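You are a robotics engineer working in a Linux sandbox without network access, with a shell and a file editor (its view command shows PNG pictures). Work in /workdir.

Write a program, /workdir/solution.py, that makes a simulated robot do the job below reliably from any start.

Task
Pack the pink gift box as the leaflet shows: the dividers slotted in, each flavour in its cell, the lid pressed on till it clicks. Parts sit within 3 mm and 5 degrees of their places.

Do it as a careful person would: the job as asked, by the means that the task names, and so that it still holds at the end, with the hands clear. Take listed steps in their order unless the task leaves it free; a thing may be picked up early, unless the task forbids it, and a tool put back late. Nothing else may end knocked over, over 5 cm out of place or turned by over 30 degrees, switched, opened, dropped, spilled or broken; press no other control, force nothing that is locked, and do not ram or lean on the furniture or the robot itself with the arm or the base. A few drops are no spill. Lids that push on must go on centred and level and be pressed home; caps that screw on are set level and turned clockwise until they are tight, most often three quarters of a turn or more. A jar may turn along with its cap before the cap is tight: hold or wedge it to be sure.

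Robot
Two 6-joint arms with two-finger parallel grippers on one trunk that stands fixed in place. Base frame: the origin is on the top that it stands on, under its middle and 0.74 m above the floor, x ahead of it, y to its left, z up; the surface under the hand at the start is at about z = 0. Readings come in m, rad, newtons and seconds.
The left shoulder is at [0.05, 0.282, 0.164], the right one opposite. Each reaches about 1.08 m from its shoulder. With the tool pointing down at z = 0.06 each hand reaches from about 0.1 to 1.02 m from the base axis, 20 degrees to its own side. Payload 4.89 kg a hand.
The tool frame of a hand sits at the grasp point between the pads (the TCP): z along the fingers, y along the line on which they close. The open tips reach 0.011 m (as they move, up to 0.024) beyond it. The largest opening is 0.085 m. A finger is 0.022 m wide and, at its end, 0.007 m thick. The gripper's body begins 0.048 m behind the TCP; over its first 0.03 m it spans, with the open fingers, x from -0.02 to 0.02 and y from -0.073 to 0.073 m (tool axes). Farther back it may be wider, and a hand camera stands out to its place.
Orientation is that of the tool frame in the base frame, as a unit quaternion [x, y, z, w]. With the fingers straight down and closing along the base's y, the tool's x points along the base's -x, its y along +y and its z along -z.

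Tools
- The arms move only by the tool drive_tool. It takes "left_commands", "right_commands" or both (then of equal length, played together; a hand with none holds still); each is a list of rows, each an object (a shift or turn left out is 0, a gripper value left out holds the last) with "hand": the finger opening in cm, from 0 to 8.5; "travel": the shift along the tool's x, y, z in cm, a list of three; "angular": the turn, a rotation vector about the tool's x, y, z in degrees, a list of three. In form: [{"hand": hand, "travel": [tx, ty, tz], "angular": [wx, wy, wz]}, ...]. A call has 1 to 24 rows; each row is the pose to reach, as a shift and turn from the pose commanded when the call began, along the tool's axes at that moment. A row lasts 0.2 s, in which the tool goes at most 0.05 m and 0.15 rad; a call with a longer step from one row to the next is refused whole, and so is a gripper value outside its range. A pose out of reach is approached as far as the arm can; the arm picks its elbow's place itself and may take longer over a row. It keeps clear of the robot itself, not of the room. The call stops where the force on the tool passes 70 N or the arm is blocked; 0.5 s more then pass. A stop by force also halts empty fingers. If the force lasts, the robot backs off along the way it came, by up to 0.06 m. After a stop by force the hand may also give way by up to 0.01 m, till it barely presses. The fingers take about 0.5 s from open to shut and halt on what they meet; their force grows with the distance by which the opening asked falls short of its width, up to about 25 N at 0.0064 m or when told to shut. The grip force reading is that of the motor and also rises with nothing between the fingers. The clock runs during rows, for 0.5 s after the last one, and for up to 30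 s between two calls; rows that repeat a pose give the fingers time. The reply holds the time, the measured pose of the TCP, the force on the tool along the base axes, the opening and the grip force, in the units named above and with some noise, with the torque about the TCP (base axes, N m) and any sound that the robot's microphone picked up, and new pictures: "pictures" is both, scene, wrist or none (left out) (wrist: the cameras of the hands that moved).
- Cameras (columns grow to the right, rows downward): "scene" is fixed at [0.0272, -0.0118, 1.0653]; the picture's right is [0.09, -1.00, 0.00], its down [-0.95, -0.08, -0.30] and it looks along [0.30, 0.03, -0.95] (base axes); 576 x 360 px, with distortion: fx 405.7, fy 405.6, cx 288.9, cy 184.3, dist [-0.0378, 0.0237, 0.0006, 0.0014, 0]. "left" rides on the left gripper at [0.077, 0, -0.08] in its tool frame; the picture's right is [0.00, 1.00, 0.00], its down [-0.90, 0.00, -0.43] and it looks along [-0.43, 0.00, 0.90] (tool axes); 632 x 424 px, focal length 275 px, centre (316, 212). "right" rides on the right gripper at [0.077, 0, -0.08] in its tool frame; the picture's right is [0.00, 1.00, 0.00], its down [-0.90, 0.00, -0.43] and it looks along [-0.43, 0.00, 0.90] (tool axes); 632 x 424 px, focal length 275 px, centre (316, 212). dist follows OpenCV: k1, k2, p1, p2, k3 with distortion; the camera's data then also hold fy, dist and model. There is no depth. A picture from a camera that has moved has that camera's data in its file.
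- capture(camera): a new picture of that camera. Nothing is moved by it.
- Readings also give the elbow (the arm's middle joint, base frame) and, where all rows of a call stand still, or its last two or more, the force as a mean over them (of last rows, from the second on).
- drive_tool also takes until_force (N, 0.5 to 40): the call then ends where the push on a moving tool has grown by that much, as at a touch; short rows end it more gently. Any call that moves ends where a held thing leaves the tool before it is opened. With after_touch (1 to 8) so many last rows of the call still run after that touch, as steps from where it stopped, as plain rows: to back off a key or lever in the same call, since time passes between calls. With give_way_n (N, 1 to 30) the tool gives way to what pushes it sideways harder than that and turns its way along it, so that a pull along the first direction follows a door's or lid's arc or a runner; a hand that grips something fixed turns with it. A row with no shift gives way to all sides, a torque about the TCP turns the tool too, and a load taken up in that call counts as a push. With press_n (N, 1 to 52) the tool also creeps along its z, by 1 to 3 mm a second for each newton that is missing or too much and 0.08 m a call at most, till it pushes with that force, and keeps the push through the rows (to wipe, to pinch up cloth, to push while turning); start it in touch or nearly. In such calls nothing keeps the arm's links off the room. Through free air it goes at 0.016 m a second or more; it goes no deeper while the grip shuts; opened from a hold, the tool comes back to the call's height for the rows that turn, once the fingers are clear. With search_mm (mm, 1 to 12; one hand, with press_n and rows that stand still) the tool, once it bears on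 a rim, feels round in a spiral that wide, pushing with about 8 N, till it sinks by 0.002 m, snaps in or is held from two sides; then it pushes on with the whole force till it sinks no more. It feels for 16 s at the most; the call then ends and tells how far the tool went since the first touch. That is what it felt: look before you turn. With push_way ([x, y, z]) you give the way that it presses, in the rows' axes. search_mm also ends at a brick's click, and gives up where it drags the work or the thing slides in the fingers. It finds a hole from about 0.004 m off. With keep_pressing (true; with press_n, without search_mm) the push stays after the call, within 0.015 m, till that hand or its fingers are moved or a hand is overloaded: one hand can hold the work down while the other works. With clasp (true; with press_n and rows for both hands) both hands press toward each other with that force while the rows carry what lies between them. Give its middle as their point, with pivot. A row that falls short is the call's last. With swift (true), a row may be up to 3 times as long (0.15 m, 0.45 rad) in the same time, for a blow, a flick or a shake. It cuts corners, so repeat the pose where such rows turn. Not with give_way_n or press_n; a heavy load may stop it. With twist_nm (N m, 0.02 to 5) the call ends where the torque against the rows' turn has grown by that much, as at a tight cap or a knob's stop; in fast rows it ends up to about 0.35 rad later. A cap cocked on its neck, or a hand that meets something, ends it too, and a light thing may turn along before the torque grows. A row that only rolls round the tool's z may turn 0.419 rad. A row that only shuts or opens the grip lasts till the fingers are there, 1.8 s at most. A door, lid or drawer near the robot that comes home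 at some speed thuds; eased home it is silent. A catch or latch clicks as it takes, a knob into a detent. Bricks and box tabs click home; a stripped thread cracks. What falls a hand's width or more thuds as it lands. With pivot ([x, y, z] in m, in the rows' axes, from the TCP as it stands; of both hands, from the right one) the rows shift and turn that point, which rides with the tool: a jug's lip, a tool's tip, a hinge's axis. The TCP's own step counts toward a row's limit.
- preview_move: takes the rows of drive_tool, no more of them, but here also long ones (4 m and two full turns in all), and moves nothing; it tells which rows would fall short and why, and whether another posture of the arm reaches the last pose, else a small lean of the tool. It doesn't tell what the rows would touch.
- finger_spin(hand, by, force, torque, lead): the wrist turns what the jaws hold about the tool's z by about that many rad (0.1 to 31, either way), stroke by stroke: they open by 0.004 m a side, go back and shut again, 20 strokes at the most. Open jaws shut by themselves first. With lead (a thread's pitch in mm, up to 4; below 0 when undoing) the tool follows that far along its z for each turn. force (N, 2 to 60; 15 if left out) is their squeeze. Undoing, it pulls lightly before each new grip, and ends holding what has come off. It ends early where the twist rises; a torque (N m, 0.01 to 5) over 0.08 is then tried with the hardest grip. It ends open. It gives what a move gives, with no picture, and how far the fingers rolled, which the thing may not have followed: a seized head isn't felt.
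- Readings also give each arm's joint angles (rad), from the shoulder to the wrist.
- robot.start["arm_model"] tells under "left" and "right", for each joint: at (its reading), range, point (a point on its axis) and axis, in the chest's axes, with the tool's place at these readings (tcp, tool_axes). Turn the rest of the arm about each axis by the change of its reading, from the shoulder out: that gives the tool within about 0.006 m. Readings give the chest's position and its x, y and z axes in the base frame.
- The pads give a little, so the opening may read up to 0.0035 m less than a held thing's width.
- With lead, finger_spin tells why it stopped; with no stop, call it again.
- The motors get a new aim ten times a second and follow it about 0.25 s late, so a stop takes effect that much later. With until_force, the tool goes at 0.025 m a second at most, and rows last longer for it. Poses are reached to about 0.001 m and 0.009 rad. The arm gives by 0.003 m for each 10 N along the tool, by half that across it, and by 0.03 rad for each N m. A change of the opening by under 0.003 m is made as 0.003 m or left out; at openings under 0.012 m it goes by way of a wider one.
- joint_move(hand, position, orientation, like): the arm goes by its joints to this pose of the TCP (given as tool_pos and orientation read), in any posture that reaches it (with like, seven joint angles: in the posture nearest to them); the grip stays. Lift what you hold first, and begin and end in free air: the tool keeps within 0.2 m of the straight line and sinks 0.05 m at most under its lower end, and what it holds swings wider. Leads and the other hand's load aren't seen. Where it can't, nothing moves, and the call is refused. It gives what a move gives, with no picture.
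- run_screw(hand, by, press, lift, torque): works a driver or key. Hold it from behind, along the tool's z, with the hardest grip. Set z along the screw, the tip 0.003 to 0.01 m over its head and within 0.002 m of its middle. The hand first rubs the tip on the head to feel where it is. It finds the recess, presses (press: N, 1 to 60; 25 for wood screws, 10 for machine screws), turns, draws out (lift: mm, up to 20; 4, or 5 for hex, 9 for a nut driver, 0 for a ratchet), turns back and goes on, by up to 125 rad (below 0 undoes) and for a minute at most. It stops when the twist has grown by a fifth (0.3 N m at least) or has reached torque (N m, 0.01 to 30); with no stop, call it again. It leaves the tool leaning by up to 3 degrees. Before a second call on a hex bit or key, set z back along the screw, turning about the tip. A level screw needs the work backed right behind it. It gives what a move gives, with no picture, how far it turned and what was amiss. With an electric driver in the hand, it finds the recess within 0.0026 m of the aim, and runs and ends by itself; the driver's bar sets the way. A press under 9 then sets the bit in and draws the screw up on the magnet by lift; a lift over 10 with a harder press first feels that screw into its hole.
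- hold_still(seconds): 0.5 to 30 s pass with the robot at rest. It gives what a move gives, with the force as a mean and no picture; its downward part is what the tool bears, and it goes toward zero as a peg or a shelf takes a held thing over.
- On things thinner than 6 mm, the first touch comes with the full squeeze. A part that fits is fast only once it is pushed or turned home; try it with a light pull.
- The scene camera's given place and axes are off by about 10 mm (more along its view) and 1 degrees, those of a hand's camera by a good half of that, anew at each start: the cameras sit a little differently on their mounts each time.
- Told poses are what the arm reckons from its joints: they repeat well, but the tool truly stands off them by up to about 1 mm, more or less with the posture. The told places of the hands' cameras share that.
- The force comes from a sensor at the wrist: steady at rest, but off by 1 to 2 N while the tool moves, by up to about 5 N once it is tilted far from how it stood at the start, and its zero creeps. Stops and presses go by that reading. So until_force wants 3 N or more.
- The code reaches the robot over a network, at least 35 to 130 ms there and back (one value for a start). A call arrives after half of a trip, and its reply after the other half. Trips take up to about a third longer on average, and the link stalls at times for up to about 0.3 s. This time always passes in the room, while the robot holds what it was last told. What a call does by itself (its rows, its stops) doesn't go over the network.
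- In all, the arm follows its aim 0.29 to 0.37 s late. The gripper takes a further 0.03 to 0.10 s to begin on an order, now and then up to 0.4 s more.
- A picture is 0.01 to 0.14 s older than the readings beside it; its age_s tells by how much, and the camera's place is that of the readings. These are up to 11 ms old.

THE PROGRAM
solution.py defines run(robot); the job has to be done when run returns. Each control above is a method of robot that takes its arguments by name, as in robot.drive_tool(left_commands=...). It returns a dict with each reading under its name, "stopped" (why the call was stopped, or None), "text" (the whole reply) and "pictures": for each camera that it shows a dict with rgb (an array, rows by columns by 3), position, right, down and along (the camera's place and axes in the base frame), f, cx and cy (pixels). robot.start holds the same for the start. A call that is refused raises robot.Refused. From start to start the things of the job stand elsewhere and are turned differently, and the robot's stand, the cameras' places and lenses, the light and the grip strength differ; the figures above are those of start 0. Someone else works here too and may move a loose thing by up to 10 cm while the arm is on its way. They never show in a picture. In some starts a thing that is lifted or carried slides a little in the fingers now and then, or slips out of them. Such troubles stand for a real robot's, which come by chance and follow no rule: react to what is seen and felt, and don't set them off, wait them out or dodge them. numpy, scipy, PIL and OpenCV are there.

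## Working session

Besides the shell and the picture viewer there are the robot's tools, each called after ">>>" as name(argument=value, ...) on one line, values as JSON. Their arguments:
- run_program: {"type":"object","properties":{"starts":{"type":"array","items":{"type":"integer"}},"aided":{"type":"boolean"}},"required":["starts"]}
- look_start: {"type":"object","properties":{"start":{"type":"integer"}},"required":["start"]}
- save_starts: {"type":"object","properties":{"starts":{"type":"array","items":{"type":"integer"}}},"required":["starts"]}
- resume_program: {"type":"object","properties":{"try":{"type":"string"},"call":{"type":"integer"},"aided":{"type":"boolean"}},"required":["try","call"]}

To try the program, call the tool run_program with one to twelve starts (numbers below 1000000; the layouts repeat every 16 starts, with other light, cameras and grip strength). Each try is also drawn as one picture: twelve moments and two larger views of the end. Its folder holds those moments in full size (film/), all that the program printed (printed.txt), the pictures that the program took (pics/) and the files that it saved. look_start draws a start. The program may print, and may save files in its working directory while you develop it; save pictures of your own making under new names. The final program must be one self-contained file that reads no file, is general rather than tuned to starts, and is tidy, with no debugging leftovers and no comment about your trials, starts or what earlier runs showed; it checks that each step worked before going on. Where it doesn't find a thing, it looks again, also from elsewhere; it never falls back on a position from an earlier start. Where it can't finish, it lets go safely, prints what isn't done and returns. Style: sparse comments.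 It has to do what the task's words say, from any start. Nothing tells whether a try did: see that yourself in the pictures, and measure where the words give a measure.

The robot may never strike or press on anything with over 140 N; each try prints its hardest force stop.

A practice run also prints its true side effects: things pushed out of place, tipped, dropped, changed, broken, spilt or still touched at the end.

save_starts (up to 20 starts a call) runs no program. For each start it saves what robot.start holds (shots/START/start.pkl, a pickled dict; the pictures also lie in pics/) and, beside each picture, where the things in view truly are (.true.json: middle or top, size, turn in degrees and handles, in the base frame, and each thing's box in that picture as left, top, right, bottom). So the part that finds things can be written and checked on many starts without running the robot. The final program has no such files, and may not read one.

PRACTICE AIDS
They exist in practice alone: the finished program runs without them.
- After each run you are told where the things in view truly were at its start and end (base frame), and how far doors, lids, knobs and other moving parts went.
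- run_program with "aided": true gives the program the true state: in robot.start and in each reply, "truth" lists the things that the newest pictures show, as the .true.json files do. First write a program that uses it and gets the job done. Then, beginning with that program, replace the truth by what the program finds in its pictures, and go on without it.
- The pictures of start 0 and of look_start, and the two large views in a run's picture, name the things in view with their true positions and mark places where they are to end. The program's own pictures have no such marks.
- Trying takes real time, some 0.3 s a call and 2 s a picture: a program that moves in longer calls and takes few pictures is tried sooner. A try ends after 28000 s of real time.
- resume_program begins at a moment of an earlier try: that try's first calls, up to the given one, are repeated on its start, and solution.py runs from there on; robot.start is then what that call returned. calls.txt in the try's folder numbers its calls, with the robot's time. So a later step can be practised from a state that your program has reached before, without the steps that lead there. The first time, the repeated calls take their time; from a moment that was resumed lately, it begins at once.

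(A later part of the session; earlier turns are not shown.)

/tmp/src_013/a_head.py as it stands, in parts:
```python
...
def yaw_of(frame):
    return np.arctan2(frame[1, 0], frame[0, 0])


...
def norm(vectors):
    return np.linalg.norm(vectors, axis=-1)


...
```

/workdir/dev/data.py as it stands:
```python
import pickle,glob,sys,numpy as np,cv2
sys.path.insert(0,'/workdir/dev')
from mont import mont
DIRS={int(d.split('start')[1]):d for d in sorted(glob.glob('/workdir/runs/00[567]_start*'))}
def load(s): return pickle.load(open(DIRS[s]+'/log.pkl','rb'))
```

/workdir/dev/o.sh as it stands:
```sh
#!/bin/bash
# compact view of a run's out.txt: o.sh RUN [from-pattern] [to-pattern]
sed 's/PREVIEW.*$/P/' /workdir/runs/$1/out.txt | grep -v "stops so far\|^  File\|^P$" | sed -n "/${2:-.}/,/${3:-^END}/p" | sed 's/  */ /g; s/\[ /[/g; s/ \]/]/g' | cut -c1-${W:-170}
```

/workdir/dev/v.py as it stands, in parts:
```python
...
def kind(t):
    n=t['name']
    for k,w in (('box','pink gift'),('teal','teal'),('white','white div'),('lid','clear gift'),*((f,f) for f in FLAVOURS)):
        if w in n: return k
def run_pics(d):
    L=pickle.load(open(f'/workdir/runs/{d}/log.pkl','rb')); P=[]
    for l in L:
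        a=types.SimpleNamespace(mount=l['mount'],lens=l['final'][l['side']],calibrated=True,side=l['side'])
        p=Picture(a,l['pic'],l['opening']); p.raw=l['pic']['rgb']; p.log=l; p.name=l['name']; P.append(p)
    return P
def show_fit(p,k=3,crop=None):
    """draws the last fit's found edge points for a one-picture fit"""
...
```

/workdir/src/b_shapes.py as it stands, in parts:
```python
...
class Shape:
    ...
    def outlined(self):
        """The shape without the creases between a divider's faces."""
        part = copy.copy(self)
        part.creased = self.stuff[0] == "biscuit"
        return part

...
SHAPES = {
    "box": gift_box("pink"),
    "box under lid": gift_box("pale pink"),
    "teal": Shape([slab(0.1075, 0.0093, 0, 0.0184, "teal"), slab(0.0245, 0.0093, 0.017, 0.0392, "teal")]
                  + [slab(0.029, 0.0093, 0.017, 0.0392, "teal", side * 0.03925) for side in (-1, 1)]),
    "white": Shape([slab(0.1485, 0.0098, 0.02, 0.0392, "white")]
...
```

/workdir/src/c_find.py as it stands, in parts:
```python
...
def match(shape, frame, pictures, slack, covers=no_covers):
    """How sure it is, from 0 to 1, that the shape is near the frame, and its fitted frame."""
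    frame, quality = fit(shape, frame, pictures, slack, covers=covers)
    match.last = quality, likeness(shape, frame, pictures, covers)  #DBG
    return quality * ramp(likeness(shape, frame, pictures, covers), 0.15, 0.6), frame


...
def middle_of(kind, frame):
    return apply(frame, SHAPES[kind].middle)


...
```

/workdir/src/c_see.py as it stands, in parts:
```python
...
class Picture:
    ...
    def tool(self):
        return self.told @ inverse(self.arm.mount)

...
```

>>> run_program(starts=[11,0,4,9,14,5,7,2], aided=true)

```text
start 11: the program ran to its end; ended at 649 s after 438 calls; force stops 0; side effects: none; picture: runs/016_start11/film.png
truly, at the start (base frame, m): pink gift box middle [0.369, 0.019, 0.023], turned 173.0 degrees; short teal divider middle [0.193, -0.057, 0.02], turned 83.0 degrees; long white divider middle [0.425, -0.124, 0.02], turned 157.0 degrees; long white divider middle [0.094, -0.145, 0.02], turned -100.0 degrees; pandan filled cracker middle [0.299, 0.281, 0.039], turned -69.0 degrees; vanilla filled cracker middle [0.353, 0.301, 0.039], turned -69.0 degrees; chocolate filled cracker middle [0.245, 0.26, 0.039], turned -69.0 degrees; pandan filled cracker middle [0.333, 0.191, 0.039], turned -69.0 degrees; vanilla filled cracker middle [0.387, 0.211, 0.039], turned -69.0 degrees; chocolate filled cracker middle [0.279, 0.17, 0.039], turned -69.0 degrees; clear gift box lid middle [0.512, -0.34, 0.032], turned -11.0 degrees; gift box leaflet middle [0.62, -0.033, 0.133], turned -89.0 degrees; cracker rack middle [0.316, 0.236, 0.012], turned -69.0 degrees; divider rack middle [0.275, -0.245, 0.01], turned -90.0 degrees; drink middle [0.395, -0.465, 0.02], turned -90.0 degrees
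truly, at the end (base frame, m): pink gift box middle [0.369, 0.02, 0.023], turned 173.0 degrees; short teal divider middle [0.369, 0.02, 0.024], turned 83.0 degrees; long white divider middle [0.367, 0.001, 0.024], turned 174.0 degrees; long white divider middle [0.371, 0.038, 0.024], turned 174.0 degrees; pandan filled cracker middle [0.408, 0.015, 0.035], turned -6.0 degrees; vanilla filled cracker middle [0.335, 0.06, 0.035], turned -6.0 degrees; chocolate filled cracker middle [0.332, 0.023, 0.035], turned -6.0 degrees; pandan filled cracker middle [0.327, -0.013, 0.035], turned -7.0 degrees; vanilla filled cracker middle [0.403, -0.022, 0.035], turned -6.0 degrees; chocolate filled cracker middle [0.412, 0.051, 0.035], turned -7.0 degrees; clear gift box lid middle [0.369, 0.02, 0.066], turned -6.0 degrees; snack box tuck flap middle [0.379, -0.74, 0.248], turned to 0.0 degrees (shut 90.0, open 0.0); snack box lid middle [0.379, -0.74, 0.143], turned to 0.0 degrees (shut 90.0, open 0.0); snack box right lid wing middle [0.379, -0.865, 0.146], turned to 0.0 degrees (shut 90.0, open 0.0); snack box back wall middle [0.379, -0.74, 0.036], turned to 90.0 degrees (shut 90.0, open 0.0); snack box right wall top middle [0.305, -0.844, 0.071], turned to 90.0 degrees (shut 90.0, open 0.0)
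truly, parts that move: snack box left lid wing turns from 90 (shut) to 0 (open) degrees: 0 at the start, 0 to 0 on the way, 0 at the end; snack box tuck flap turns from 90 (shut) to 0 (open) degrees: 0 at the start, 0 to 0 on the way, 0 at the end; snack box lid turns from 90 (shut) to 0 (open) degrees: 0 at the start, 0 to 0 on the way, 0 at the end; snack box right lid wing turns from 90 (shut) to 0 (open) degrees: 0 at the start, 0 to 0 on the way, 0 at the end; snack box back wall turns from 90 (shut) to 0 (open) degrees: 90 at the start, 90 to 90 on the way, 90 at the end; snack box right wall top turns from 90 (shut) to 0 (open) degrees: 90 at the start, 90 to 90 on the way, 90 at the end
[74/429] [75/432] box 0.5 [ 0.59 -0.69] -0.04
seated lid 0.99 [ 0.06  0.61 -0.23] [-0.18  0.47 -0.14]
END cpu 34 real 919

start 0: the program ran to its end; ended at 677 s after 458 calls; force stops 0; side effects: none; picture: runs/016_start0/film.png
truly, at the start (base frame, m): pink gift box middle [0.387, 0.015, 0.023], turned -106.0 degrees; short teal divider middle [0.17, -0.327, 0.02], turned 115.0 degrees; long white divider middle [0.275, -0.245, 0.028], turned -90.0 degrees; long white divider middle [0.144, -0.017, 0.02], turned -38.0 degrees; pandan filled cracker middle [0.295, 0.279, 0.039], turned -84.0 degrees; vanilla filled cracker middle [0.352, 0.285, 0.039], turned -84.0 degrees; chocolate filled cracker middle [0.237, 0.274, 0.039], turned -84.0 degrees; pandan filled cracker middle [0.304, 0.184, 0.039], turned -84.0 degrees; vanilla filled cracker middle [0.362, 0.189, 0.039], turned -84.0 degrees; chocolate filled cracker middle [0.246, 0.178, 0.039], turned -84.0 degrees; clear gift box lid middle [0.459, -0.288, 0.032], turned 65.0 degrees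; gift box leaflet middle [0.61, 0.053, 0.133], turned -91.0 degrees; cracker rack middle [0.299, 0.231, 0.012], turned -84.0 degrees; divider rack middle [0.275, -0.245, 0.01], turned -90.0 degrees
truly, at the end (base frame, m): pink gift box middle [0.386, 0.015, 0.023], turned -106.0 degrees; short teal divider middle [0.386, 0.015, 0.024], turned 164.0 degrees; long white divider middle [0.404, 0.009, 0.024], turned -106.0 degrees; long white divider middle [0.369, 0.02, 0.024], turned 74.0 degrees; pandan filled cracker middle [0.362, 0.061, 0.035], turned -107.0 degrees; vanilla filled cracker middle [0.433, 0.04, 0.035], turned -107.0 degrees; chocolate filled cracker middle [0.397, 0.05, 0.035], turned -106.0 degrees; pandan filled cracker middle [0.375, -0.023, 0.035], turned -107.0 degrees; vanilla filled cracker middle [0.34, -0.012, 0.035], turned -107.0 degrees; chocolate filled cracker middle [0.41, -0.034, 0.035], turned -107.0 degrees; clear gift box lid middle [0.386, 0.015, 0.066], turned 73.0 degrees; snack box tuck flap middle [0.379, -0.74, 0.248], turned to 0.0 degrees (shut 90.0, open 0.0); snack box lid middle [0.379, -0.74, 0.143], turned to 0.0 degrees (shut 90.0, open 0.0); snack box right lid wing middle [0.379, -0.865, 0.146], turned to 0.0 degrees (shut 90.0, open 0.0); snack box back wall middle [0.379, -0.74, 0.036], turned to 90.0 degrees (shut 90.0, open 0.0); snack box right wall top middle [0.305, -0.844, 0.071], turned to 90.0 degrees (shut 90.0, open 0.0)
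truly, parts that move: snack box left lid wing turns from 90 (shut) to 0 (open) degrees: 0 at the start, 0 to 0 on the way, 0 at the end; snack box back wall turns from 90 (shut) to 0 (open) degrees: 90 at the start, 90 to 90 on the way, 90 at the end; snack box left wall top turns from 90 (shut) to 0 (open) degrees: 90 at the start, 90 to 90 on the way, 90 at the end; snack box left outer wall turns from 90 (shut) to 0 (open) degrees: 89.6 at the start, 89.6 to 89.6 on the way, 89.6 at the end; snack box tuck flap turns from 90 (shut) to 0 (open) degrees: 0 at the start, 0 to 0 on the way, 0 at the end; snack box lid turns from 90 (shut) to 0 (open) degrees: 0 at the start, 0 to 0 on the way, 0 at the end; snack box right lid wing turns from 90 (shut) to 0 (open) degrees: 0 at the start, 0 to 0 on the way, 0 at the end; snack box right wall top turns from 90 (shut) to 0 (open) degrees: 90 at the start, 90 to 90 on the way, 90 at the end
[76/450] [77/453] box 0.74 [ 1.81 -0.74] -0.06
seated lid 0.99 [-0.56 -0.31 -0.56] [ 0.16 -0.42 -0.36]
END cpu 33 real 952

start 4: the program ran to its end; ended at 705 s after 503 calls; force stops 0; side effects: none; picture: runs/016_start4/film.png
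truly, at the start (base frame, m): pink gift box middle [0.179, -0.05, 0.023], turned 180.0 degrees; short teal divider middle [0.449, 0.003, 0.02], turned -42.0 degrees; long white divider middle [0.069, -0.229, 0.02], turned 112.0 degrees; long white divider middle [0.324, -0.063, 0.02], turned 59.0 degrees; pandan filled cracker middle [0.278, 0.228, 0.039], turned -56.0 degrees; vanilla filled cracker middle [0.326, 0.261, 0.039], turned -56.0 degrees; chocolate filled cracker middle [0.23, 0.196, 0.039], turned -56.0 degrees; pandan filled cracker middle [0.332, 0.149, 0.039], turned -56.0 degrees; vanilla filled cracker middle [0.38, 0.182, 0.039], turned -56.0 degrees; chocolate filled cracker middle [0.284, 0.116, 0.039], turned -56.0 degrees; clear gift box lid middle [0.419, -0.32, 0.032], turned 88.0 degrees; gift box leaflet middle [0.609, -0.09, 0.133], turned -90.0 degrees; drink middle [0.395, -0.515, 0.02], turned -90.0 degrees; cracker rack middle [0.305, 0.189, 0.012], turned -56.0 degrees; divider rack middle [0.275, -0.295, 0.01], turned -90.0 degrees; snack box left lid wing middle [0.379, -0.665, 0.146], turned to 0.0 degrees (shut 90.0, open 0.0)
truly, at the end (base frame, m): pink gift box middle [0.18, -0.051, 0.023], turned -180.0 degrees; short teal divider middle [0.179, -0.051, 0.024], turned -90.0 degrees; long white divider middle [0.18, -0.069, 0.024], turned -180.0 degrees; long white divider middle [0.18, -0.032, 0.024], turned -179.0 degrees; pandan filled cracker middle [0.14, -0.088, 0.035], turned -180.0 degrees; vanilla filled cracker middle [0.139, -0.014, 0.035], turned -179.0 degrees; chocolate filled cracker middle [0.14, -0.051, 0.035], turned -180.0 degrees; pandan filled cracker middle [0.216, -0.051, 0.035], turned -180.0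 degrees; vanilla filled cracker middle [0.216, -0.087, 0.035], turned 180.0 degrees; chocolate filled cracker middle [0.217, -0.014, 0.035], turned -179.0 degrees; clear gift box lid middle [0.18, -0.051, 0.066], turned 0.0 degrees; snack box tuck flap middle [0.379, -0.79, 0.248], turned to 0.0 degrees (shut 90.0, open 0.0); snack box lid middle [0.379, -0.79, 0.143], turned to 0.0 degrees (shut 90.0, open 0.0); snack box left lid wing middle [0.379, -0.665, 0.146], turned to 0.0 degrees (shut 90.0, open 0.0); snack box right lid wing middle [0.379, -0.914, 0.146], turned to 0.0 degrees (shut 90.0, open 0.0); snack box back wall middle [0.379, -0.79, 0.036], turned to 90.0 degrees (shut 90.0, open 0.0)
truly, parts that move: snack box left lid wing turns from 90 (shut) to 0 (open) degrees: 0 at the start, 0 to 0 on the way, 0 at the end; snack box tuck flap turns from 90 (shut) to 0 (open) degrees: 0 at the start, 0 to 0 on the way, 0 at the end; snack box lid turns from 90 (shut) to 0 (open) degrees: 0 at the start, 0 to 0 on the way, 0 at the end; snack box right lid wing turns from 90 (shut) to 0 (open) degrees: 0 at the start, 0 to 0 on the way, 0 at the end; snack box back wall turns from 90 (shut) to 0 (open) degrees: 90 at the start, 90 to 90 on the way, 90 at the end
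[91/497] [92/500] box 0.73 [ 4.37 -1.41] -0.01
seated lid 0.93 [-4.06  0.14  0.33] [-0.11 -1.71 -0.17]
END cpu 38 real 1034

start 9: the program ran to its end; ended at 697 s after 461 calls; force stops 0; side effects: none; picture: runs/016_start9/film.png
truly, at the start (base frame, m): pink gift box middle [0.244, -0.001, 0.023], turned 54.0 degrees; long white divider middle [0.302, -0.145, 0.02], turned 167.0 degrees; long white divider middle [0.437, -0.127, 0.02], turned -59.0 degrees; pandan filled cracker middle [0.242, 0.271, 0.039], turned -86.0 degrees; vanilla filled cracker middle [0.3, 0.275, 0.039], turned -86.0 degrees; chocolate filled cracker middle [0.184, 0.267, 0.039], turned -86.0 degrees; pandan filled cracker middle [0.249, 0.175, 0.039], turned -86.0 degrees; vanilla filled cracker middle [0.307, 0.179, 0.039], turned -86.0 degrees; chocolate filled cracker middle [0.191, 0.171, 0.039], turned -86.0 degrees; clear gift box lid middle [0.519, -0.323, 0.032], turned -2.0 degrees; gift box leaflet middle [0.601, 0.011, 0.133], turned -89.0 degrees; divider rack middle [0.275, -0.245, 0.01], turned -90.0 degrees; drink middle [0.395, -0.465, 0.02], turned -90.0 degrees
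truly, at the end (base frame, m): pink gift box middle [0.244, 0.0, 0.023], turned 54.0 degrees; short teal divider middle [0.244, 0.0, 0.024], turned 144.0 degrees; long white divider middle [0.229, 0.011, 0.024], turned -127.0 degrees; long white divider middle [0.259, -0.011, 0.024], turned -126.0 degrees; pandan filled cracker middle [0.237, 0.052, 0.035], turned -126.0 degrees; vanilla filled cracker middle [0.192, -0.008, 0.035], turned -127.0 degrees; pandan filled cracker middle [0.22, -0.032, 0.035], turned -127.0 degrees; vanilla filled cracker middle [0.296, 0.009, 0.035], turned -127.0 degrees; chocolate filled cracker middle [0.25, -0.053, 0.035], turned -126.0 degrees; clear gift box lid middle [0.244, 0.0, 0.066], turned 54.0 degrees; snack box tuck flap middle [0.379, -0.74, 0.248], turned to 0.0 degrees (shut 90.0, open 0.0); snack box lid middle [0.379, -0.74, 0.143], turned to 0.0 degrees (shut 90.0, open 0.0); snack box right lid wing middle [0.379, -0.865, 0.146], turned to 0.0 degrees (shut 90.0, open 0.0); snack box back wall middle [0.379, -0.74, 0.036], turned to 90.0 degrees (shut 90.0, open 0.0); snack box right wall top middle [0.305, -0.844, 0.071], turned to 90.0 degrees (shut 90.0, open 0.0); snack box right inner wall middle [0.305, -0.841, 0.037], turned to 90.0 degrees (shut 90.0, open 0.0)
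truly, parts that move: snack box tuck flap turns from 90 (shut) to 0 (open) degrees: 0 at the start, 0 to 0 on the way, 0 at the end; snack box lid turns from 90 (shut) to 0 (open) degrees: 0 at the start, 0 to 0 on the way, 0 at the end; snack box left lid wing turns from 90 (shut) to 0 (open) degrees: 0 at the start, 0 to 0 on the way, 0 at the end; snack box back wall turns from 90 (shut) to 0 (open) degrees: 90 at the start, 90 to 90 on the way, 90 at the end; snack box right inner wall turns from 90 (shut) to 0 (open) degrees: 90 at the start, 90 to 90 on the way, 90 at the end; snack box left outer wall turns from 90 (shut) to 0 (open) degrees: 89.6 at the start, 89.6 to 89.6 on the way, 89.6 at the end; snack box right lid wing turns from 90 (shut) to 0 (open) degrees: 0 at the start, 0 to 0 on the way, 0 at the end; snack box right wall top turns from 90 (shut) to 0 (open) degrees: 90 at the start, 90 to 90 on the way, 90 at the end
[79/452] [80/455] box 0.7 [0.29 0.54] 0.09
seated lid 0.98 [-0.42  0.1  -0.29] [ 0.1  -0.48 -0.08]
END cpu 35 real 968

start 14: the program ran to its end; ended at 636 s after 440 calls; force stops 0; side effects: none; picture: runs/016_start14/film.png
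truly, at the start (base frame, m): pink gift box middle [0.341, -0.042, 0.023], turned -163.0 degrees; long white divider middle [0.129, -0.143, 0.02], turned 75.0 degrees; pandan filled cracker middle [0.285, 0.29, 0.039], turned -82.0 degrees; vanilla filled cracker middle [0.343, 0.297, 0.039], turned -82.0 degrees; chocolate filled cracker middle [0.228, 0.282, 0.039], turned -82.0 degrees; pandan filled cracker middle [0.298, 0.195, 0.039], turned -82.0 degrees; vanilla filled cracker middle [0.355, 0.202, 0.039], turned -82.0 degrees; chocolate filled cracker middle [0.24, 0.187, 0.039], turned -82.0 degrees; clear gift box lid middle [0.445, -0.253, 0.032], turned -95.0 degrees; gift box leaflet middle [0.624, -0.02, 0.133], turned -90.0 degrees
truly, at the end (base frame, m): pink gift box middle [0.341, -0.041, 0.023], turned -162.0 degrees; short teal divider middle [0.341, -0.041, 0.024], turned 108.0 degrees; long white divider middle [0.336, -0.024, 0.024], turned 18.0 degrees; long white divider middle [0.347, -0.058, 0.024], turned 18.0 degrees; chocolate filled cracker middle [0.315, -0.088, 0.035], turned -162.0 degrees; pandan filled cracker middle [0.304, -0.053, 0.035], turned -162.0 degrees; vanilla filled cracker middle [0.293, -0.017, 0.035], turned -162.0 degrees; chocolate filled cracker middle [0.377, -0.029, 0.035], turned -162.0 degrees; clear gift box lid middle [0.341, -0.041, 0.066], turned 18.0 degrees; snack box tuck flap middle [0.379, -0.74, 0.248], turned to 0.0 degrees (shut 90.0, open 0.0); snack box lid middle [0.379, -0.74, 0.143], turned to 0.0 degrees (shut 90.0, open 0.0); snack box right lid wing middle [0.379, -0.865, 0.146], turned to 0.0 degrees (shut 90.0, open 0.0); snack box left lid wing middle [0.379, -0.615, 0.146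], turned to 0.0 degrees (shut 90.0, open 0.0); snack box back wall middle [0.379, -0.74, 0.036], turned to 90.0 degrees (shut 90.0, open 0.0); snack box right wall top middle [0.305, -0.844, 0.071], turned to 90.0 degrees (shut 90.0, open 0.0); snack box right inner wall middle [0.305, -0.841, 0.037], turned to 90.0 degrees (shut 90.0, open 0.0)
truly, parts that move: snack box right inner wall turns from 90 (shut) to 0 (open) degrees: 90 at the start, 90 to 90 on the way, 90 at the end; snack box left outer wall turns from 90 (shut) to 0 (open) degrees: 89.6 at the start, 89.6 to 89.6 on the way, 89.6 at the end; snack box left lid wing turns from 90 (shut) to 0 (open) degrees: 0 at the start, 0 to 0 on the way, 0 at the end; snack box tuck flap turns from 90 (shut) to 0 (open) degrees: 0 at the start, 0 to 0 on the way, 0 at the end; snack box lid turns from 90 (shut) to 0 (open) degrees: 0 at the start, 0 to 0 on the way, 0 at the end; snack box right lid wing turns from 90 (shut) to 0 (open) degrees: 0 at the start, 0 to 0 on the way, 0 at the end; snack box back wall turns from 90 (shut) to 0 (open) degrees: 90 at the start, 90 to 90 on the way, 90 at the end; snack box right wall top turns from 90 (shut) to 0 (open) degrees: 90 at the start, 90 to 90 on the way, 90 at the end
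[76/431] [77/434] box 0.81 [-0.04 -0.4 ] 0.35
seated lid 0.97 [-0.09  0.27  0.01] [-0.01 -0.18  0.01]
END cpu 33 real 924

start 5: the program ran to its end; ended at 625 s after 433 calls; force stops 0; side effects: none; picture: runs/016_start5/film.png
truly, at the start (base frame, m): pink gift box middle [0.41, 0.016, 0.023], turned 117.0 degrees; short teal divider middle [0.182, 0.037, 0.02], turned 27.0 degrees; long white divider middle [0.286, -0.235, 0.028], turned -95.0 degrees; long white divider middle [0.098, -0.095, 0.02], turned 103.0 degrees; pandan filled cracker middle [0.217, 0.284, 0.039], turned -97.0 degrees; vanilla filled cracker middle [0.274, 0.277, 0.039], turned -97.0 degrees; chocolate filled cracker middle [0.159, 0.291, 0.039], turned -97.0 degrees; pandan filled cracker middle [0.205, 0.189, 0.039], turned -97.0 degrees; vanilla filled cracker middle [0.263, 0.182, 0.039], turned -97.0 degrees; chocolate filled cracker middle [0.148, 0.196, 0.039], turned -97.0 degrees; clear gift box lid middle [0.436, -0.219, 0.032], turned -92.0 degrees; gift box leaflet middle [0.616, 0.068, 0.133], turned -90.0 degrees; divider rack middle [0.286, -0.235, 0.01], turned -95.0 degrees; drink middle [0.395, -0.415, 0.02], turned -90.0 degrees
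truly, at the end (base frame, m): pink gift box middle [0.409, 0.017, 0.023], turned 117.0 degrees; short teal divider middle [0.41, 0.017, 0.024], turned 27.0 degrees; long white divider middle [0.393, 0.009, 0.024], turned -63.0 degrees; long white divider middle [0.426, 0.026, 0.024], turned 117.0 degrees; pandan filled cracker middle [0.361, 0.033, 0.035], turned -63.0 degrees; vanilla filled cracker middle [0.394, -0.034, 0.035], turned -64.0 degrees; chocolate filled cracker middle [0.393, 0.05, 0.035], turned -63.0 degrees; pandan filled cracker middle [0.427, -0.019, 0.035], turned -63.0 degrees; vanilla filled cracker middle [0.425, 0.067, 0.035], turned -63.0 degrees; chocolate filled cracker middle [0.461, -0.002, 0.035], turned -63.0 degrees; clear gift box lid middle [0.409, 0.017, 0.066], turned -63.0 degrees; snack box tuck flap middle [0.379, -0.69, 0.248], turned to 0.0 degrees (shut 90.0, open 0.0); snack box right lid wing middle [0.379, -0.815, 0.146], turned to 0.0 degrees (shut 90.0, open 0.0); snack box lid middle [0.379, -0.69, 0.143], turned to 0.0 degrees (shut 90.0, open 0.0); snack box left lid wing middle [0.379, -0.565, 0.146], turned to 0.0 degrees (shut 90.0, open 0.0); snack box right wall top middle [0.305, -0.794, 0.071], turned to 90.0 degrees (shut 90.0, open 0.0)
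truly, parts that move: snack box lid turns from 90 (shut) to 0 (open) degrees: 0 at the start, 0 to 0 on the way, 0 at the end; snack box left lid wing turns from 90 (shut) to 0 (open) degrees: 0 at the start, 0 to 0 on the way, 0 at the end; snack box back wall turns from 90 (shut) to 0 (open) degrees: 90 at the start, 90 to 90 on the way, 90 at the end; snack box left wall top turns from 90 (shut) to 0 (open) degrees: 90 at the start, 90 to 90 on the way, 90 at the end; snack box tuck flap turns from 90 (shut) to 0 (open) degrees: 0 at the start, 0 to 0 on the way, 0 at the end; snack box right lid wing turns from 90 (shut) to 0 (open) degrees: 0 at the start, 0 to 0 on the way, 0 at the end; snack box right wall top turns from 90 (shut) to 0 (open) degrees: 90 at the start, 90 to 90 on the way, 90 at the end
[74/424] [75/427] box 0.79 [-0.03  0.43] 0.02
seated lid 0.99 [-0.09  0.12 -0.32] [ 0.17 -0.39 -0.14]
END cpu 32 real 925

start 7: the program ran to its end; ended at 752 s after 461 calls; force stops 0; side effects: none; picture: runs/016_start7/film.png
truly, at the start (base frame, m): pink gift box middle [0.202, -0.082, 0.023], turned -62.0 degrees; short teal divider middle [0.091, -0.252, 0.02], turned -146.0 degrees; long white divider middle [0.389, -0.147, 0.02], turned -165.0 degrees; long white divider middle [0.334, -0.299, 0.028], turned -92.0 degrees; pandan filled cracker middle [0.286, 0.233, 0.039], turned -64.0 degrees; vanilla filled cracker middle [0.338, 0.259, 0.039], turned -64.0 degrees; chocolate filled cracker middle [0.234, 0.208, 0.039], turned -64.0 degrees; pandan filled cracker middle [0.329, 0.147, 0.039], turned -64.0 degrees; vanilla filled cracker middle [0.381, 0.173, 0.039], turned -64.0 degrees; chocolate filled cracker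 middle [0.277, 0.122, 0.039], turned -64.0 degrees; clear gift box lid middle [0.435, -0.295, 0.032], turned -90.0 degrees; cracker rack middle [0.307, 0.19, 0.012], turned -64.0 degrees; gift box leaflet middle [0.61, -0.058, 0.133], turned -90.0 degrees; drink middle [0.395, -0.515, 0.02], turned -90.0 degrees
truly, at the end (base frame, m): pink gift box middle [0.202, -0.079, 0.023], turned -62.0 degrees; short teal divider middle [0.202, -0.079, 0.024], turned -152.0 degrees; long white divider middle [0.218, -0.07, 0.024], turned 117.0 degrees; long white divider middle [0.185, -0.088, 0.024], turned 118.0 degrees; pandan filled cracker middle [0.151, -0.061, 0.035], turned 117.0 degrees; vanilla filled cracker middle [0.218, -0.029, 0.035], turned -62.0 degrees; chocolate filled cracker middle [0.251, -0.093, 0.035], turned 118.0 degrees; pandan filled cracker middle [0.218, -0.112, 0.035], turned 117.0 degrees; vanilla filled cracker middle [0.187, -0.129, 0.035], turned 118.0 degrees; chocolate filled cracker middle [0.184, -0.044, 0.035], turned 117.0 degrees; clear gift box lid middle [0.202, -0.079, 0.066], turned 118.0 degrees; snack box tuck flap middle [0.379, -0.79, 0.248], turned to 0.0 degrees (shut 90.0, open 0.0); snack box lid middle [0.379, -0.79, 0.143], turned to 0.0 degrees (shut 90.0, open 0.0); snack box left lid wing middle [0.379, -0.665, 0.146], turned to 0.0 degrees (shut 90.0, open 0.0); snack box right lid wing middle [0.379, -0.915, 0.146], turned to 0.0 degrees (shut 90.0, open 0.0); snack box left wall top middle [0.305, -0.686, 0.071], turned to 90.0 degrees (shut 90.0, open 0.0)
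truly, parts that move: snack box tuck flap turns from 90 (shut) to 0 (open) degrees: 0 at the start, 0 to 0 on the way, 0 at the end; snack box lid turns from 90 (shut) to 0 (open) degrees: 0 at the start, 0 to 0 on the way, 0 at the end; snack box left lid wing turns from 90 (shut) to 0 (open) degrees: 0 at the start, 0 to 0 on the way, 0 at the end; snack box back wall turns from 90 (shut) to 0 (open) degrees: 90 at the start, 90 to 90 on the way, 90 at the end; snack box left wall top turns from 90 (shut) to 0 (open) degrees: 90 at the start, 90 to 90 on the way, 90 at the end; snack box right lid wing turns from 90 (shut) to 0 (open) degrees: 0 at the start, 0 to 0 on the way, 0 at the end
[76/452] [77/455] box 0.79 [ 0.15 -0.11] -0.04
seated lid 0.99 [ 1.19 -0.28 -0.91] [-0.23  0.09  0.  ]
END cpu 34 real 1095

start 2: the program ran to its end; ended at 774 s after 556 calls; force stops 0; side effects: none; picture: runs/016_start2/film.png
truly, at the start (base frame, m): pink gift box middle [0.265, -0.103, 0.023], turned 69.0 degrees; long white divider middle [0.419, -0.198, 0.02], turned -64.0 degrees; long white divider middle [0.297, -0.33, 0.028], turned -95.0 degrees; pandan filled cracker middle [0.392, 0.161, 0.039], turned -98.0 degrees; vanilla filled cracker middle [0.45, 0.153, 0.039], turned -98.0 degrees; chocolate filled cracker middle [0.335, 0.168, 0.039], turned -98.0 degrees; pandan filled cracker middle [0.38, 0.065, 0.039], turned -98.0 degrees; vanilla filled cracker middle [0.437, 0.058, 0.039], turned -98.0 degrees; chocolate filled cracker middle [0.322, 0.073, 0.039], turned -98.0 degrees; clear gift box lid middle [0.495, -0.411, 0.032], turned 16.0 degrees; cracker rack middle [0.386, 0.113, 0.012], turned -98.0 degrees; gift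 box leaflet middle [0.619, -0.098, 0.133], turned -89.0 degrees; drink middle [0.395, -0.565, 0.02], turned -90.0 degrees; snack box left lid wing middle [0.379, -0.715, 0.146], turned to 0.0 degrees (shut 90.0, open 0.0)
truly, at the end (base frame, m): pink gift box middle [0.265, -0.103, 0.023], turned 69.0 degrees; short teal divider middle [0.265, -0.103, 0.024], turned 158.0 degrees; long white divider middle [0.282, -0.109, 0.024], turned -111.0 degrees; long white divider middle [0.247, -0.096, 0.024], turned -111.0 degrees; pandan filled cracker middle [0.244, -0.055, 0.035], turned -111.0 degrees; chocolate filled cracker middle [0.221, 0.061, 0.031], turned 0.0 degrees; pandan filled cracker middle [0.251, -0.14, 0.035], turned -112.0 degrees; vanilla filled cracker middle [0.313, -0.082, 0.035], turned -112.0 degrees; chocolate filled cracker middle [0.285, -0.153, 0.035], turned -112.0 degrees; clear gift box lid middle [0.495, -0.411, 0.032], turned 16.0 degrees; snack box tuck flap middle [0.379, -0.84, 0.248], turned to 0.0 degrees (shut 90.0, open 0.0); snack box left lid wing middle [0.379, -0.715, 0.146], turned to 0.0 degrees (shut 90.0, open 0.0); snack box lid middle [0.379, -0.84, 0.143], turned to 0.0 degrees (shut 90.0, open 0.0); snack box right lid wing middle [0.379, -0.964, 0.146], turned to 0.0 degrees (shut 90.0, open 0.0); snack box left wall top middle [0.305, -0.736, 0.071], turned to 90.0 degrees (shut 90.0, open 0.0); snack box back wall middle [0.379, -0.84, 0.036], turned to 90.0 degrees (shut 90.0, open 0.0)
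truly, parts that move: snack box left lid wing turns from 90 (shut) to 0 (open) degrees: 0 at the start, 0 to 0 on the way, 0 at the end; snack box tuck flap turns from 90 (shut) to 0 (open) degrees: 0 at the start, 0 to 0 on the way, 0 at the end; snack box lid turns from 90 (shut) to 0 (open) degrees: 0 at the start, 0 to 0 on the way, 0 at the end; snack box right lid wing turns from 90 (shut) to 0 (open) degrees: 0 at the start, 0 to 0 on the way, 0 at the end; snack box left wall top turns from 90 (shut) to 0 (open) degrees: 90 at the start, 90 to 90 on the way, 90 at the end; snack box back wall turns from 90 (shut) to 0 (open) degrees: 90 at the start, 90 to 90 on the way, 90 at the end
[92/547] [93/550] [94/553] noted lid [(0.99, [0.495, -0.412, 0.0], '')]
noted chocolate [(0.98, [0.22, 0.06, 0.0], '')]
END cpu 48 real 1099
```

```bash
cd /workdir && python dev/res.py 016
```

```text
016_start0 |teal Lf <17/75 STOP None ["row 15 (row 15: the arm would meet the robot's body; short> <17/75 missed [0.13 1.15 0.56] [-0.47 -0.12 -6.08]> <17/75 teal: the fingers did not get it> Lf taps2 P2 |whit Lf |whit Lf |pand Lf |pand Lf |vani Lf |vani Lf |choc Lf |choc Lf |lid Lf snap@23.58 box0.74 <77/453 END cpu 33 real 952>
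016_start11 |teal R held0.64 held0.57 held0.57 |whit R |whit R taps3 |pand Rf |pand Rf |vani Rf |vani Rf |choc Rf |choc Rf held0.59 held0.59 |lid Rf box0.75 snap@19.23 box0.5 <75/432 END cpu 34 real 919>
016_start14 |teal R taps1 |whit R |whit R R |pand R |pand Rf |vani Rf |vani Rf |choc Rf |choc Rf |lid Rf snap@22.87 <77/434 END cpu 33 real 924>
016_start2 |teal R P6 |whit R |whit R |pand R |pand R |vani R |vani R |choc R |choc R held0.39 held0.42 <66/368 chocolate: it does not sit in the fingers as it should> R held0.46 held0.46 held0.32 held0.32 <70/395 chocolate: it does not sit in the fingers as it should> R <72/413 ODD 420 drive_tool [('heard', 'thud')]> <72/413 STOP stopped in row 4 (right hand): the held thing left the tool; the > <72/413 chocolate: it slipped out of the fingers> R held0.37 held0.37 <78/447 chocolate: it does not sit in the fingers as it should> R <80/463 STOP stopped in row 3 (right hand): the held thing left the tool; the > <80/463 chocolate: it slipped out of the fingers> R held0.33 held0.33 <86/496 chocolate: it does not sit in the fingers as it should> R held0.35 held0.35 <89/521 chocolate: it does not sit in the fingers as it should> R <91/537 STOP stopped in row 3 (right hand): the held thing left the tool; the > <91/537 chocolate: it slipped out of the fingers> <91/537 Stopped, as the chocolate part could not be packed. Not packed: chocol> <94/553 END cpu 48 real 1099>
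016_start4 |teal R |whit L <23/105 ODD 112 drive_tool [('the right upper arm leant on something, up to 5 > |whit L taps2 |pand L |pand L box0.69 <46/239 sought box 0.9753029944576143 [ 0.18 -0.05]> box0.76 box0.78 |vani L box0.72 <56/288 sought box 0.9696413509091462 [ 0.18 -0.05]> box0.79 |vani L |choc L box0.68 <72/373 sought box 0.9614875596281945 [ 0.18 -0.05]> box0.76 |choc L |lid L <84/440 missed [-0.27 0.14 0.31] [0.36 0.31 0.09]> <84/440 lid: the fingers did not get it> L close0.0 L snap@31.39 box0.73 <92/500 END cpu 38 real 1034>
016_start5 |teal R |whit R |whit R taps1 |pand R |pand Rf |vani Rf box0.76 |vani Rf |choc Rf |choc Rf |lid Rf snap@25.09 box0.79 <75/427 END cpu 32 real 925>
016_start7 |teal Lf |whit Lf taps5 |whit Lf |pand Lf |pand Lf |vani Lf |vani Lf |choc Lf held0.56 held0.63 held0.63 taps2 |choc Lf |lid Lf snap@15.62 box0.79 <77/455 END cpu 34 real 1095>
016_start9 |teal Lf |whit Lf <23/104 STOP stopped in row 3 (left hand): the held thing left the tool; the c> <23/104 white: it slipped out of the fingers> Lf |whit Lf |pand Lf |pand Lf |vani Lf |vani Lf |choc Lf |choc Rf held0.63 |lid Rf snap@18.73 box0.7 <80/455 END cpu 35 real 968>
```

```bash
cd /workdir && W=330 dev/o.sh 016_start4 '== white' '== pandan' | grep -v '^noted' | head -24; echo ....; W=200 dev/o.sh 016_start4 '== lid' 'END' | grep -v '^noted\| lid \[' ; echo ....; W=400 dev/o.sh 016_start0 '== teal' '== white' | grep -v '^noted'; echo ....; W=170 dev/o.sh 016_start2 '\[6[0-9]/' 'END' | grep -v '^noted' | head -50
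```

```text
== white
plan white left 0.9 0.0 0.0318 [67.71 -228.79 3.74]
[22/102] [23/105] close 0.95 [1.97 0.51 -3.58] [0.11 -2.93 2.08] [68.78 -230.31 0.07]
gripped 0.0099 33.8 [-0.11 -0.07 0.41]
 ODD 112 drive_tool [('the right upper arm leant on something, up to 5 N', '')]
[24/114] held 0.89 [-0.01 -1.32 0.58] [0. 0.02 -0.45]
box 0.9 [0.67 -1.19] -0.35
[25/116] held 0.98 [-0.29 0.11 1.77] [-0. 0.01 0.09]
box 0.93 [0.06 -0.07] 0.14
 in 2.0 [0.3 -0.16 2.67] [0.04 -0.28 0.07] [-0.42 -0.25 1.56] False
[26/129] [27/132] box 0.83 [0.39 0.11] 0.45
seated white 1.0 [0.75 0.09 0.16] [0.06 0.16 0.05]
== white
plan white left 0.9 0.0 0.0318 [323.97 -64.17 1.51]
[28/137] [29/140] close 0.89 [-0.23 0.55 -0.88] [1.4 0.24 -0.14] [323.38 -64.09 0.63]
gripped 0.0099 33.5 [0.1 -0.1 0.37]
[30/150] held 0.99 [-0.12 -0.67 0.52] [-0. -0.02 0.12]
box 1.0 [0.03 0.18] 0.06
[31/152] held 1.0 [-0.11 -0.14 0.21] [0. -0.02 -0.11]
box 1.0 [-0.1 -0.01] -0.01
 in 38.0 [0.04 0.15 41.74] [0.25 0.31 0.1] [0.3 -0.4 0.1] False
 in 36.7 [0.66 -0.29 41.91] [-0.09 -0.14 0.1] [0.4 -0.3 -0.2] False
 in 0.9 [-1.12 -0.08 2.17] [-0.09 -0.03 0.1] [-0.4 -0.1 0.] False
[32/169] [33/172] box 1.0 [0.59 0.1] 0.01
....
== lid
plan lid left 0.9 0.0 0.0333 [418.99 -320.29 0.]
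[83/437] [84/440] close 0.95 [-1.36 -0.08 0.] [0. 0. -1.36] [419.04 -321.65 0.]
gripped 0.0 24.5 [0.15 0.03 -0.01]
missed [-0.27 0.14 0.31] [0.36 0.31 0.09]
lid: the fingers did not get it
plan lid left 0.9 0.0 0.0193 [419.04 -321.65 0.]
[85/452] close 0.0 [0. 0. 0.] [0. 0. 0.] [419.04 -321.65 0.]
plan lid left 0.9 0.0 0.0333 [436.84 -265.27 0.]
[87/461] [88/464] close 0.95 [-0.1 0.01 0.] [0. 0. 1.31] [436.82 -265.37 0.]
gripped 0.0119 34.0 [-0.01 0.15 0.36]
[89/473] held 0.97 [0.45 -0.75 -0.82] [-0. 0. 0.12]
box 0.84 [3.77 -0.12] 0.14
[90/475] held 0.96 [-0.02 -0.07 -0.03] [0. -0.03 0.01]
box 0.85 [-3.87 0.38] 0.03
 in -4.0 [0.19 -0.06 0.55] [-0.09 0.02 -0.16] [0.2 0. 0.6] False
 ODD 490 drive_tool [('heard', 'snap')]
[91/497] [92/500] box 0.73 [4.37 -1.41] -0.01
seated lid 0.93 [-4.06 0.14 0.33] [-0.11 -1.71 -0.17]
END cpu 38 real 1034
....
== teal
plan teal left 2.65 0.012 0.0313 [169.59 -325.24 1.56]
[16/72] [17/75] close 0.98 [3.06 -0.73 -1.09] [-0.02 -1.26 1.02] [170.16 -328.31 0.38]
STOP None ["row 15 (row 15: the arm would meet the robot's body; short by 0.004 m and 0.0 rad)"]
missed [0.13 1.15 0.56] [-0.47 -0.12 -6.08]
teal: the fingers did not get it
plan teal left 2.65 0.02 0.0313 [170.16 -328.31 0.38]
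[18/84] [19/87] close 1.0 [0.08 -0.41 -0.18] [-0.32 -0.22 -0.07] [169.83 -328.55 0.2]
gripped 0.01 24.5 [-0.37 0.11 0.93]
[20/96] held 0.93 [-0.21 -0.51 0.33] [-0. 0. 0.05]
box 0.9 [-0.1 -1.09] -0.16
[21/98] held 0.93 [-0.22 -0.06 0.34] [0. 0. -0.06]
box 0.87 [0.32 -0.1] 0.0
 in 38.0 [-0.17 -0.11 40.73] [-0.02 0.36 0.12] [-0.6 0.2 0.1] False
 in 35.7 [0.93 0.44 41.36] [0.18 -0.19 0.12] [-1.7 1.1 1.1] False
 in 0.4 [-1.4 0.29 1.08] [-0.1 0.12 0.] [0. -1. 0.9] False
[22/115] [23/118] box 0.89 [-1.47 0.54] -0.16
seated teal 0.97 [-0.18 0.18 0.69] [0.01 0.27 0.08]
== white
....sed: -e expression #1, char 11: unknown command: '/'
```

```bash
cd /workdir/dev && python - <<'EOF'
from v import *
P=run_pics('016_start2')
ims=[]
for i in (60,66,69,70,78,86):
    p=P[i]; k,h=p.log['held']; 
    t=min([t for t in p.log['truth'] if kind(t)==k],key=lambda t:norm(t['centre']-middle_of(k,p.tool@h)))
    print(i,k,t['centre'],t['tilt'],t['foot_top_z'],middle_of(k,p.tool@h)*1000)
    s,f=match(SHAPES[k].outlined(),p.tool@h,[p],(0.0015,0.001,0.004,0,0.006,0.01)); print('  ',s,match.last)
    ims.append(show_fit(p,3,(246,386,130,330)))
cv2.imwrite('/tmp/a.png',np.vstack([np.hstack(ims[:3]),np.hstack(ims[3:])])[...,::-1])
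EOF
```

```text
60 chocolate [0.286, -0.151, 0.126] 90 [0.095, 0.156] [ 284.8  -151.72  124.72]
   0.67068785 (0.6706878659227733, np.float32(0.6006976))
66 chocolate [0.278, -0.067, 0.122] 90 [0.092, 0.153] [277.16 -67.98 123.98]
   0.3858075 (0.5896122065311103, np.float32(0.4444535))
69 chocolate [0.278, -0.068, 0.125] 90 [0.094, 0.156] [277.33 -68.37 124.58]
   0.46227583 (0.6289496700752433, np.float32(0.48074844))
70 chocolate [0.278, -0.067, 0.092] 90 [0.062, 0.123] [277.84 -66.87  90.39]
   0.31961066 (0.6463177920720387, np.float32(0.37252954))
78 chocolate [0.279, -0.067, 0.125] 90 [0.094, 0.155] [278.74 -67.36 124.65]
   0.36937478 (0.6575277644157218, np.float32(0.40279338))
86 chocolate [0.277, -0.067, 0.125] 90 [0.094, 0.156] [276.35 -67.46 124.84]
   0.33146822 (0.56188805759626, np.float32(0.4154634))
```

View /tmp/a.png

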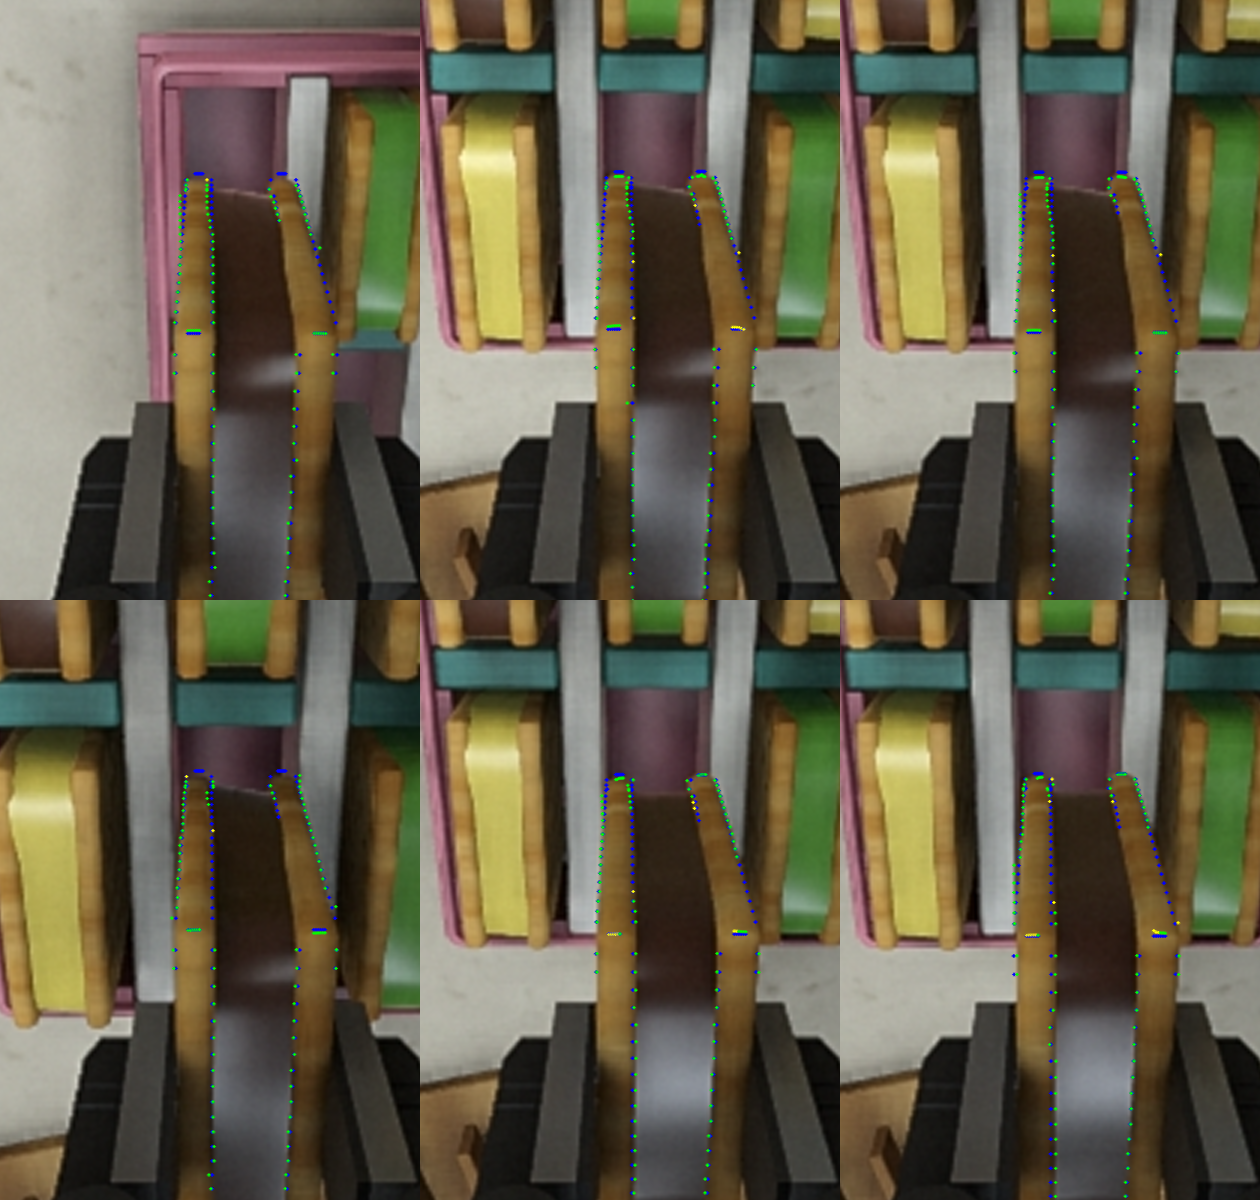

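```bash
cd /workdir && sed -n '104,116p' runs/016_start4/calls.txt; grep -n "leant" runs/01*/out.txt | cut -c1-250; ls runs/016_start4/film; cd dev && python - <<'EOF'
from v import *
P=run_pics('016_start4')
for i in (22,23,24):
    l=P[i].log
    print(i,l['call'],[ (a[:3,3]*1000).round(0).tolist() for a in l['aims']],[np.degrees(yaw_of(a)).round(0) for a in l['aims']])
print(P[24].log['held'])
cv2.imwrite('/tmp/a.png',np.hstack([P[22].raw,P[23].raw])[...,::-1])
EOF
```

```text
104 156.1 s drive_tool
105 156.2 s capture
106 157.8 s drive_tool
107 162.0 s drive_tool
108 163.2 s drive_tool
109 164.5 s drive_tool
110 165.7 s drive_tool
111 165.8 s preview_move
112 168.5 s drive_tool
113 168.5 s preview_move
114 168.6 s capture
115 171.5 s drive_tool
116 171.5 s capture
runs/012_start10/out.txt:37:  ODD 72 drive_tool [('the left upper arm leant on something, up to 11 N', ''), ('heard', 'thud')]
runs/013_start10/out.txt:3:  ODD 18 drive_tool [('the left wrist leant on something, up to 31 N', ''), ('stops so far', 1)]
runs/016_start4/out.txt:26:  ODD 112 drive_tool [('the right upper arm leant on something, up to 5 N', '')]
00_0s.png
01_25s.png
02_61s.png
03_102s.png
04_128s.png
05_163s.png
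06_233s.png
07_291s.png
08_361s.png
09_446s.png
10_613s.png
11_705s.png
22 102 [[498.0, -753.0, 424.0], [63.0, -212.0, 123.0]] [np.float64(129.0), np.float64(110.0)]
23 105 [[498.0, -753.0, 424.0], [111.0, -195.0, 123.0]] [np.float64(129.0), np.float64(110.0)]
24 114 [[498.0, -753.0, 424.0], [157.0, -68.0, 135.0]] [np.float64(129.0), np.float64(180.0)]
('white', array([[-1.  , -0.  ,  0.  , -0.02],
       [ 0.  ,  1.  ,  0.  , -0.  ],
       [-0.  , -0.  , -1.  ,  0.04],
       [ 0.  ,  0.  ,  0.  ,  1.  ]]))
```

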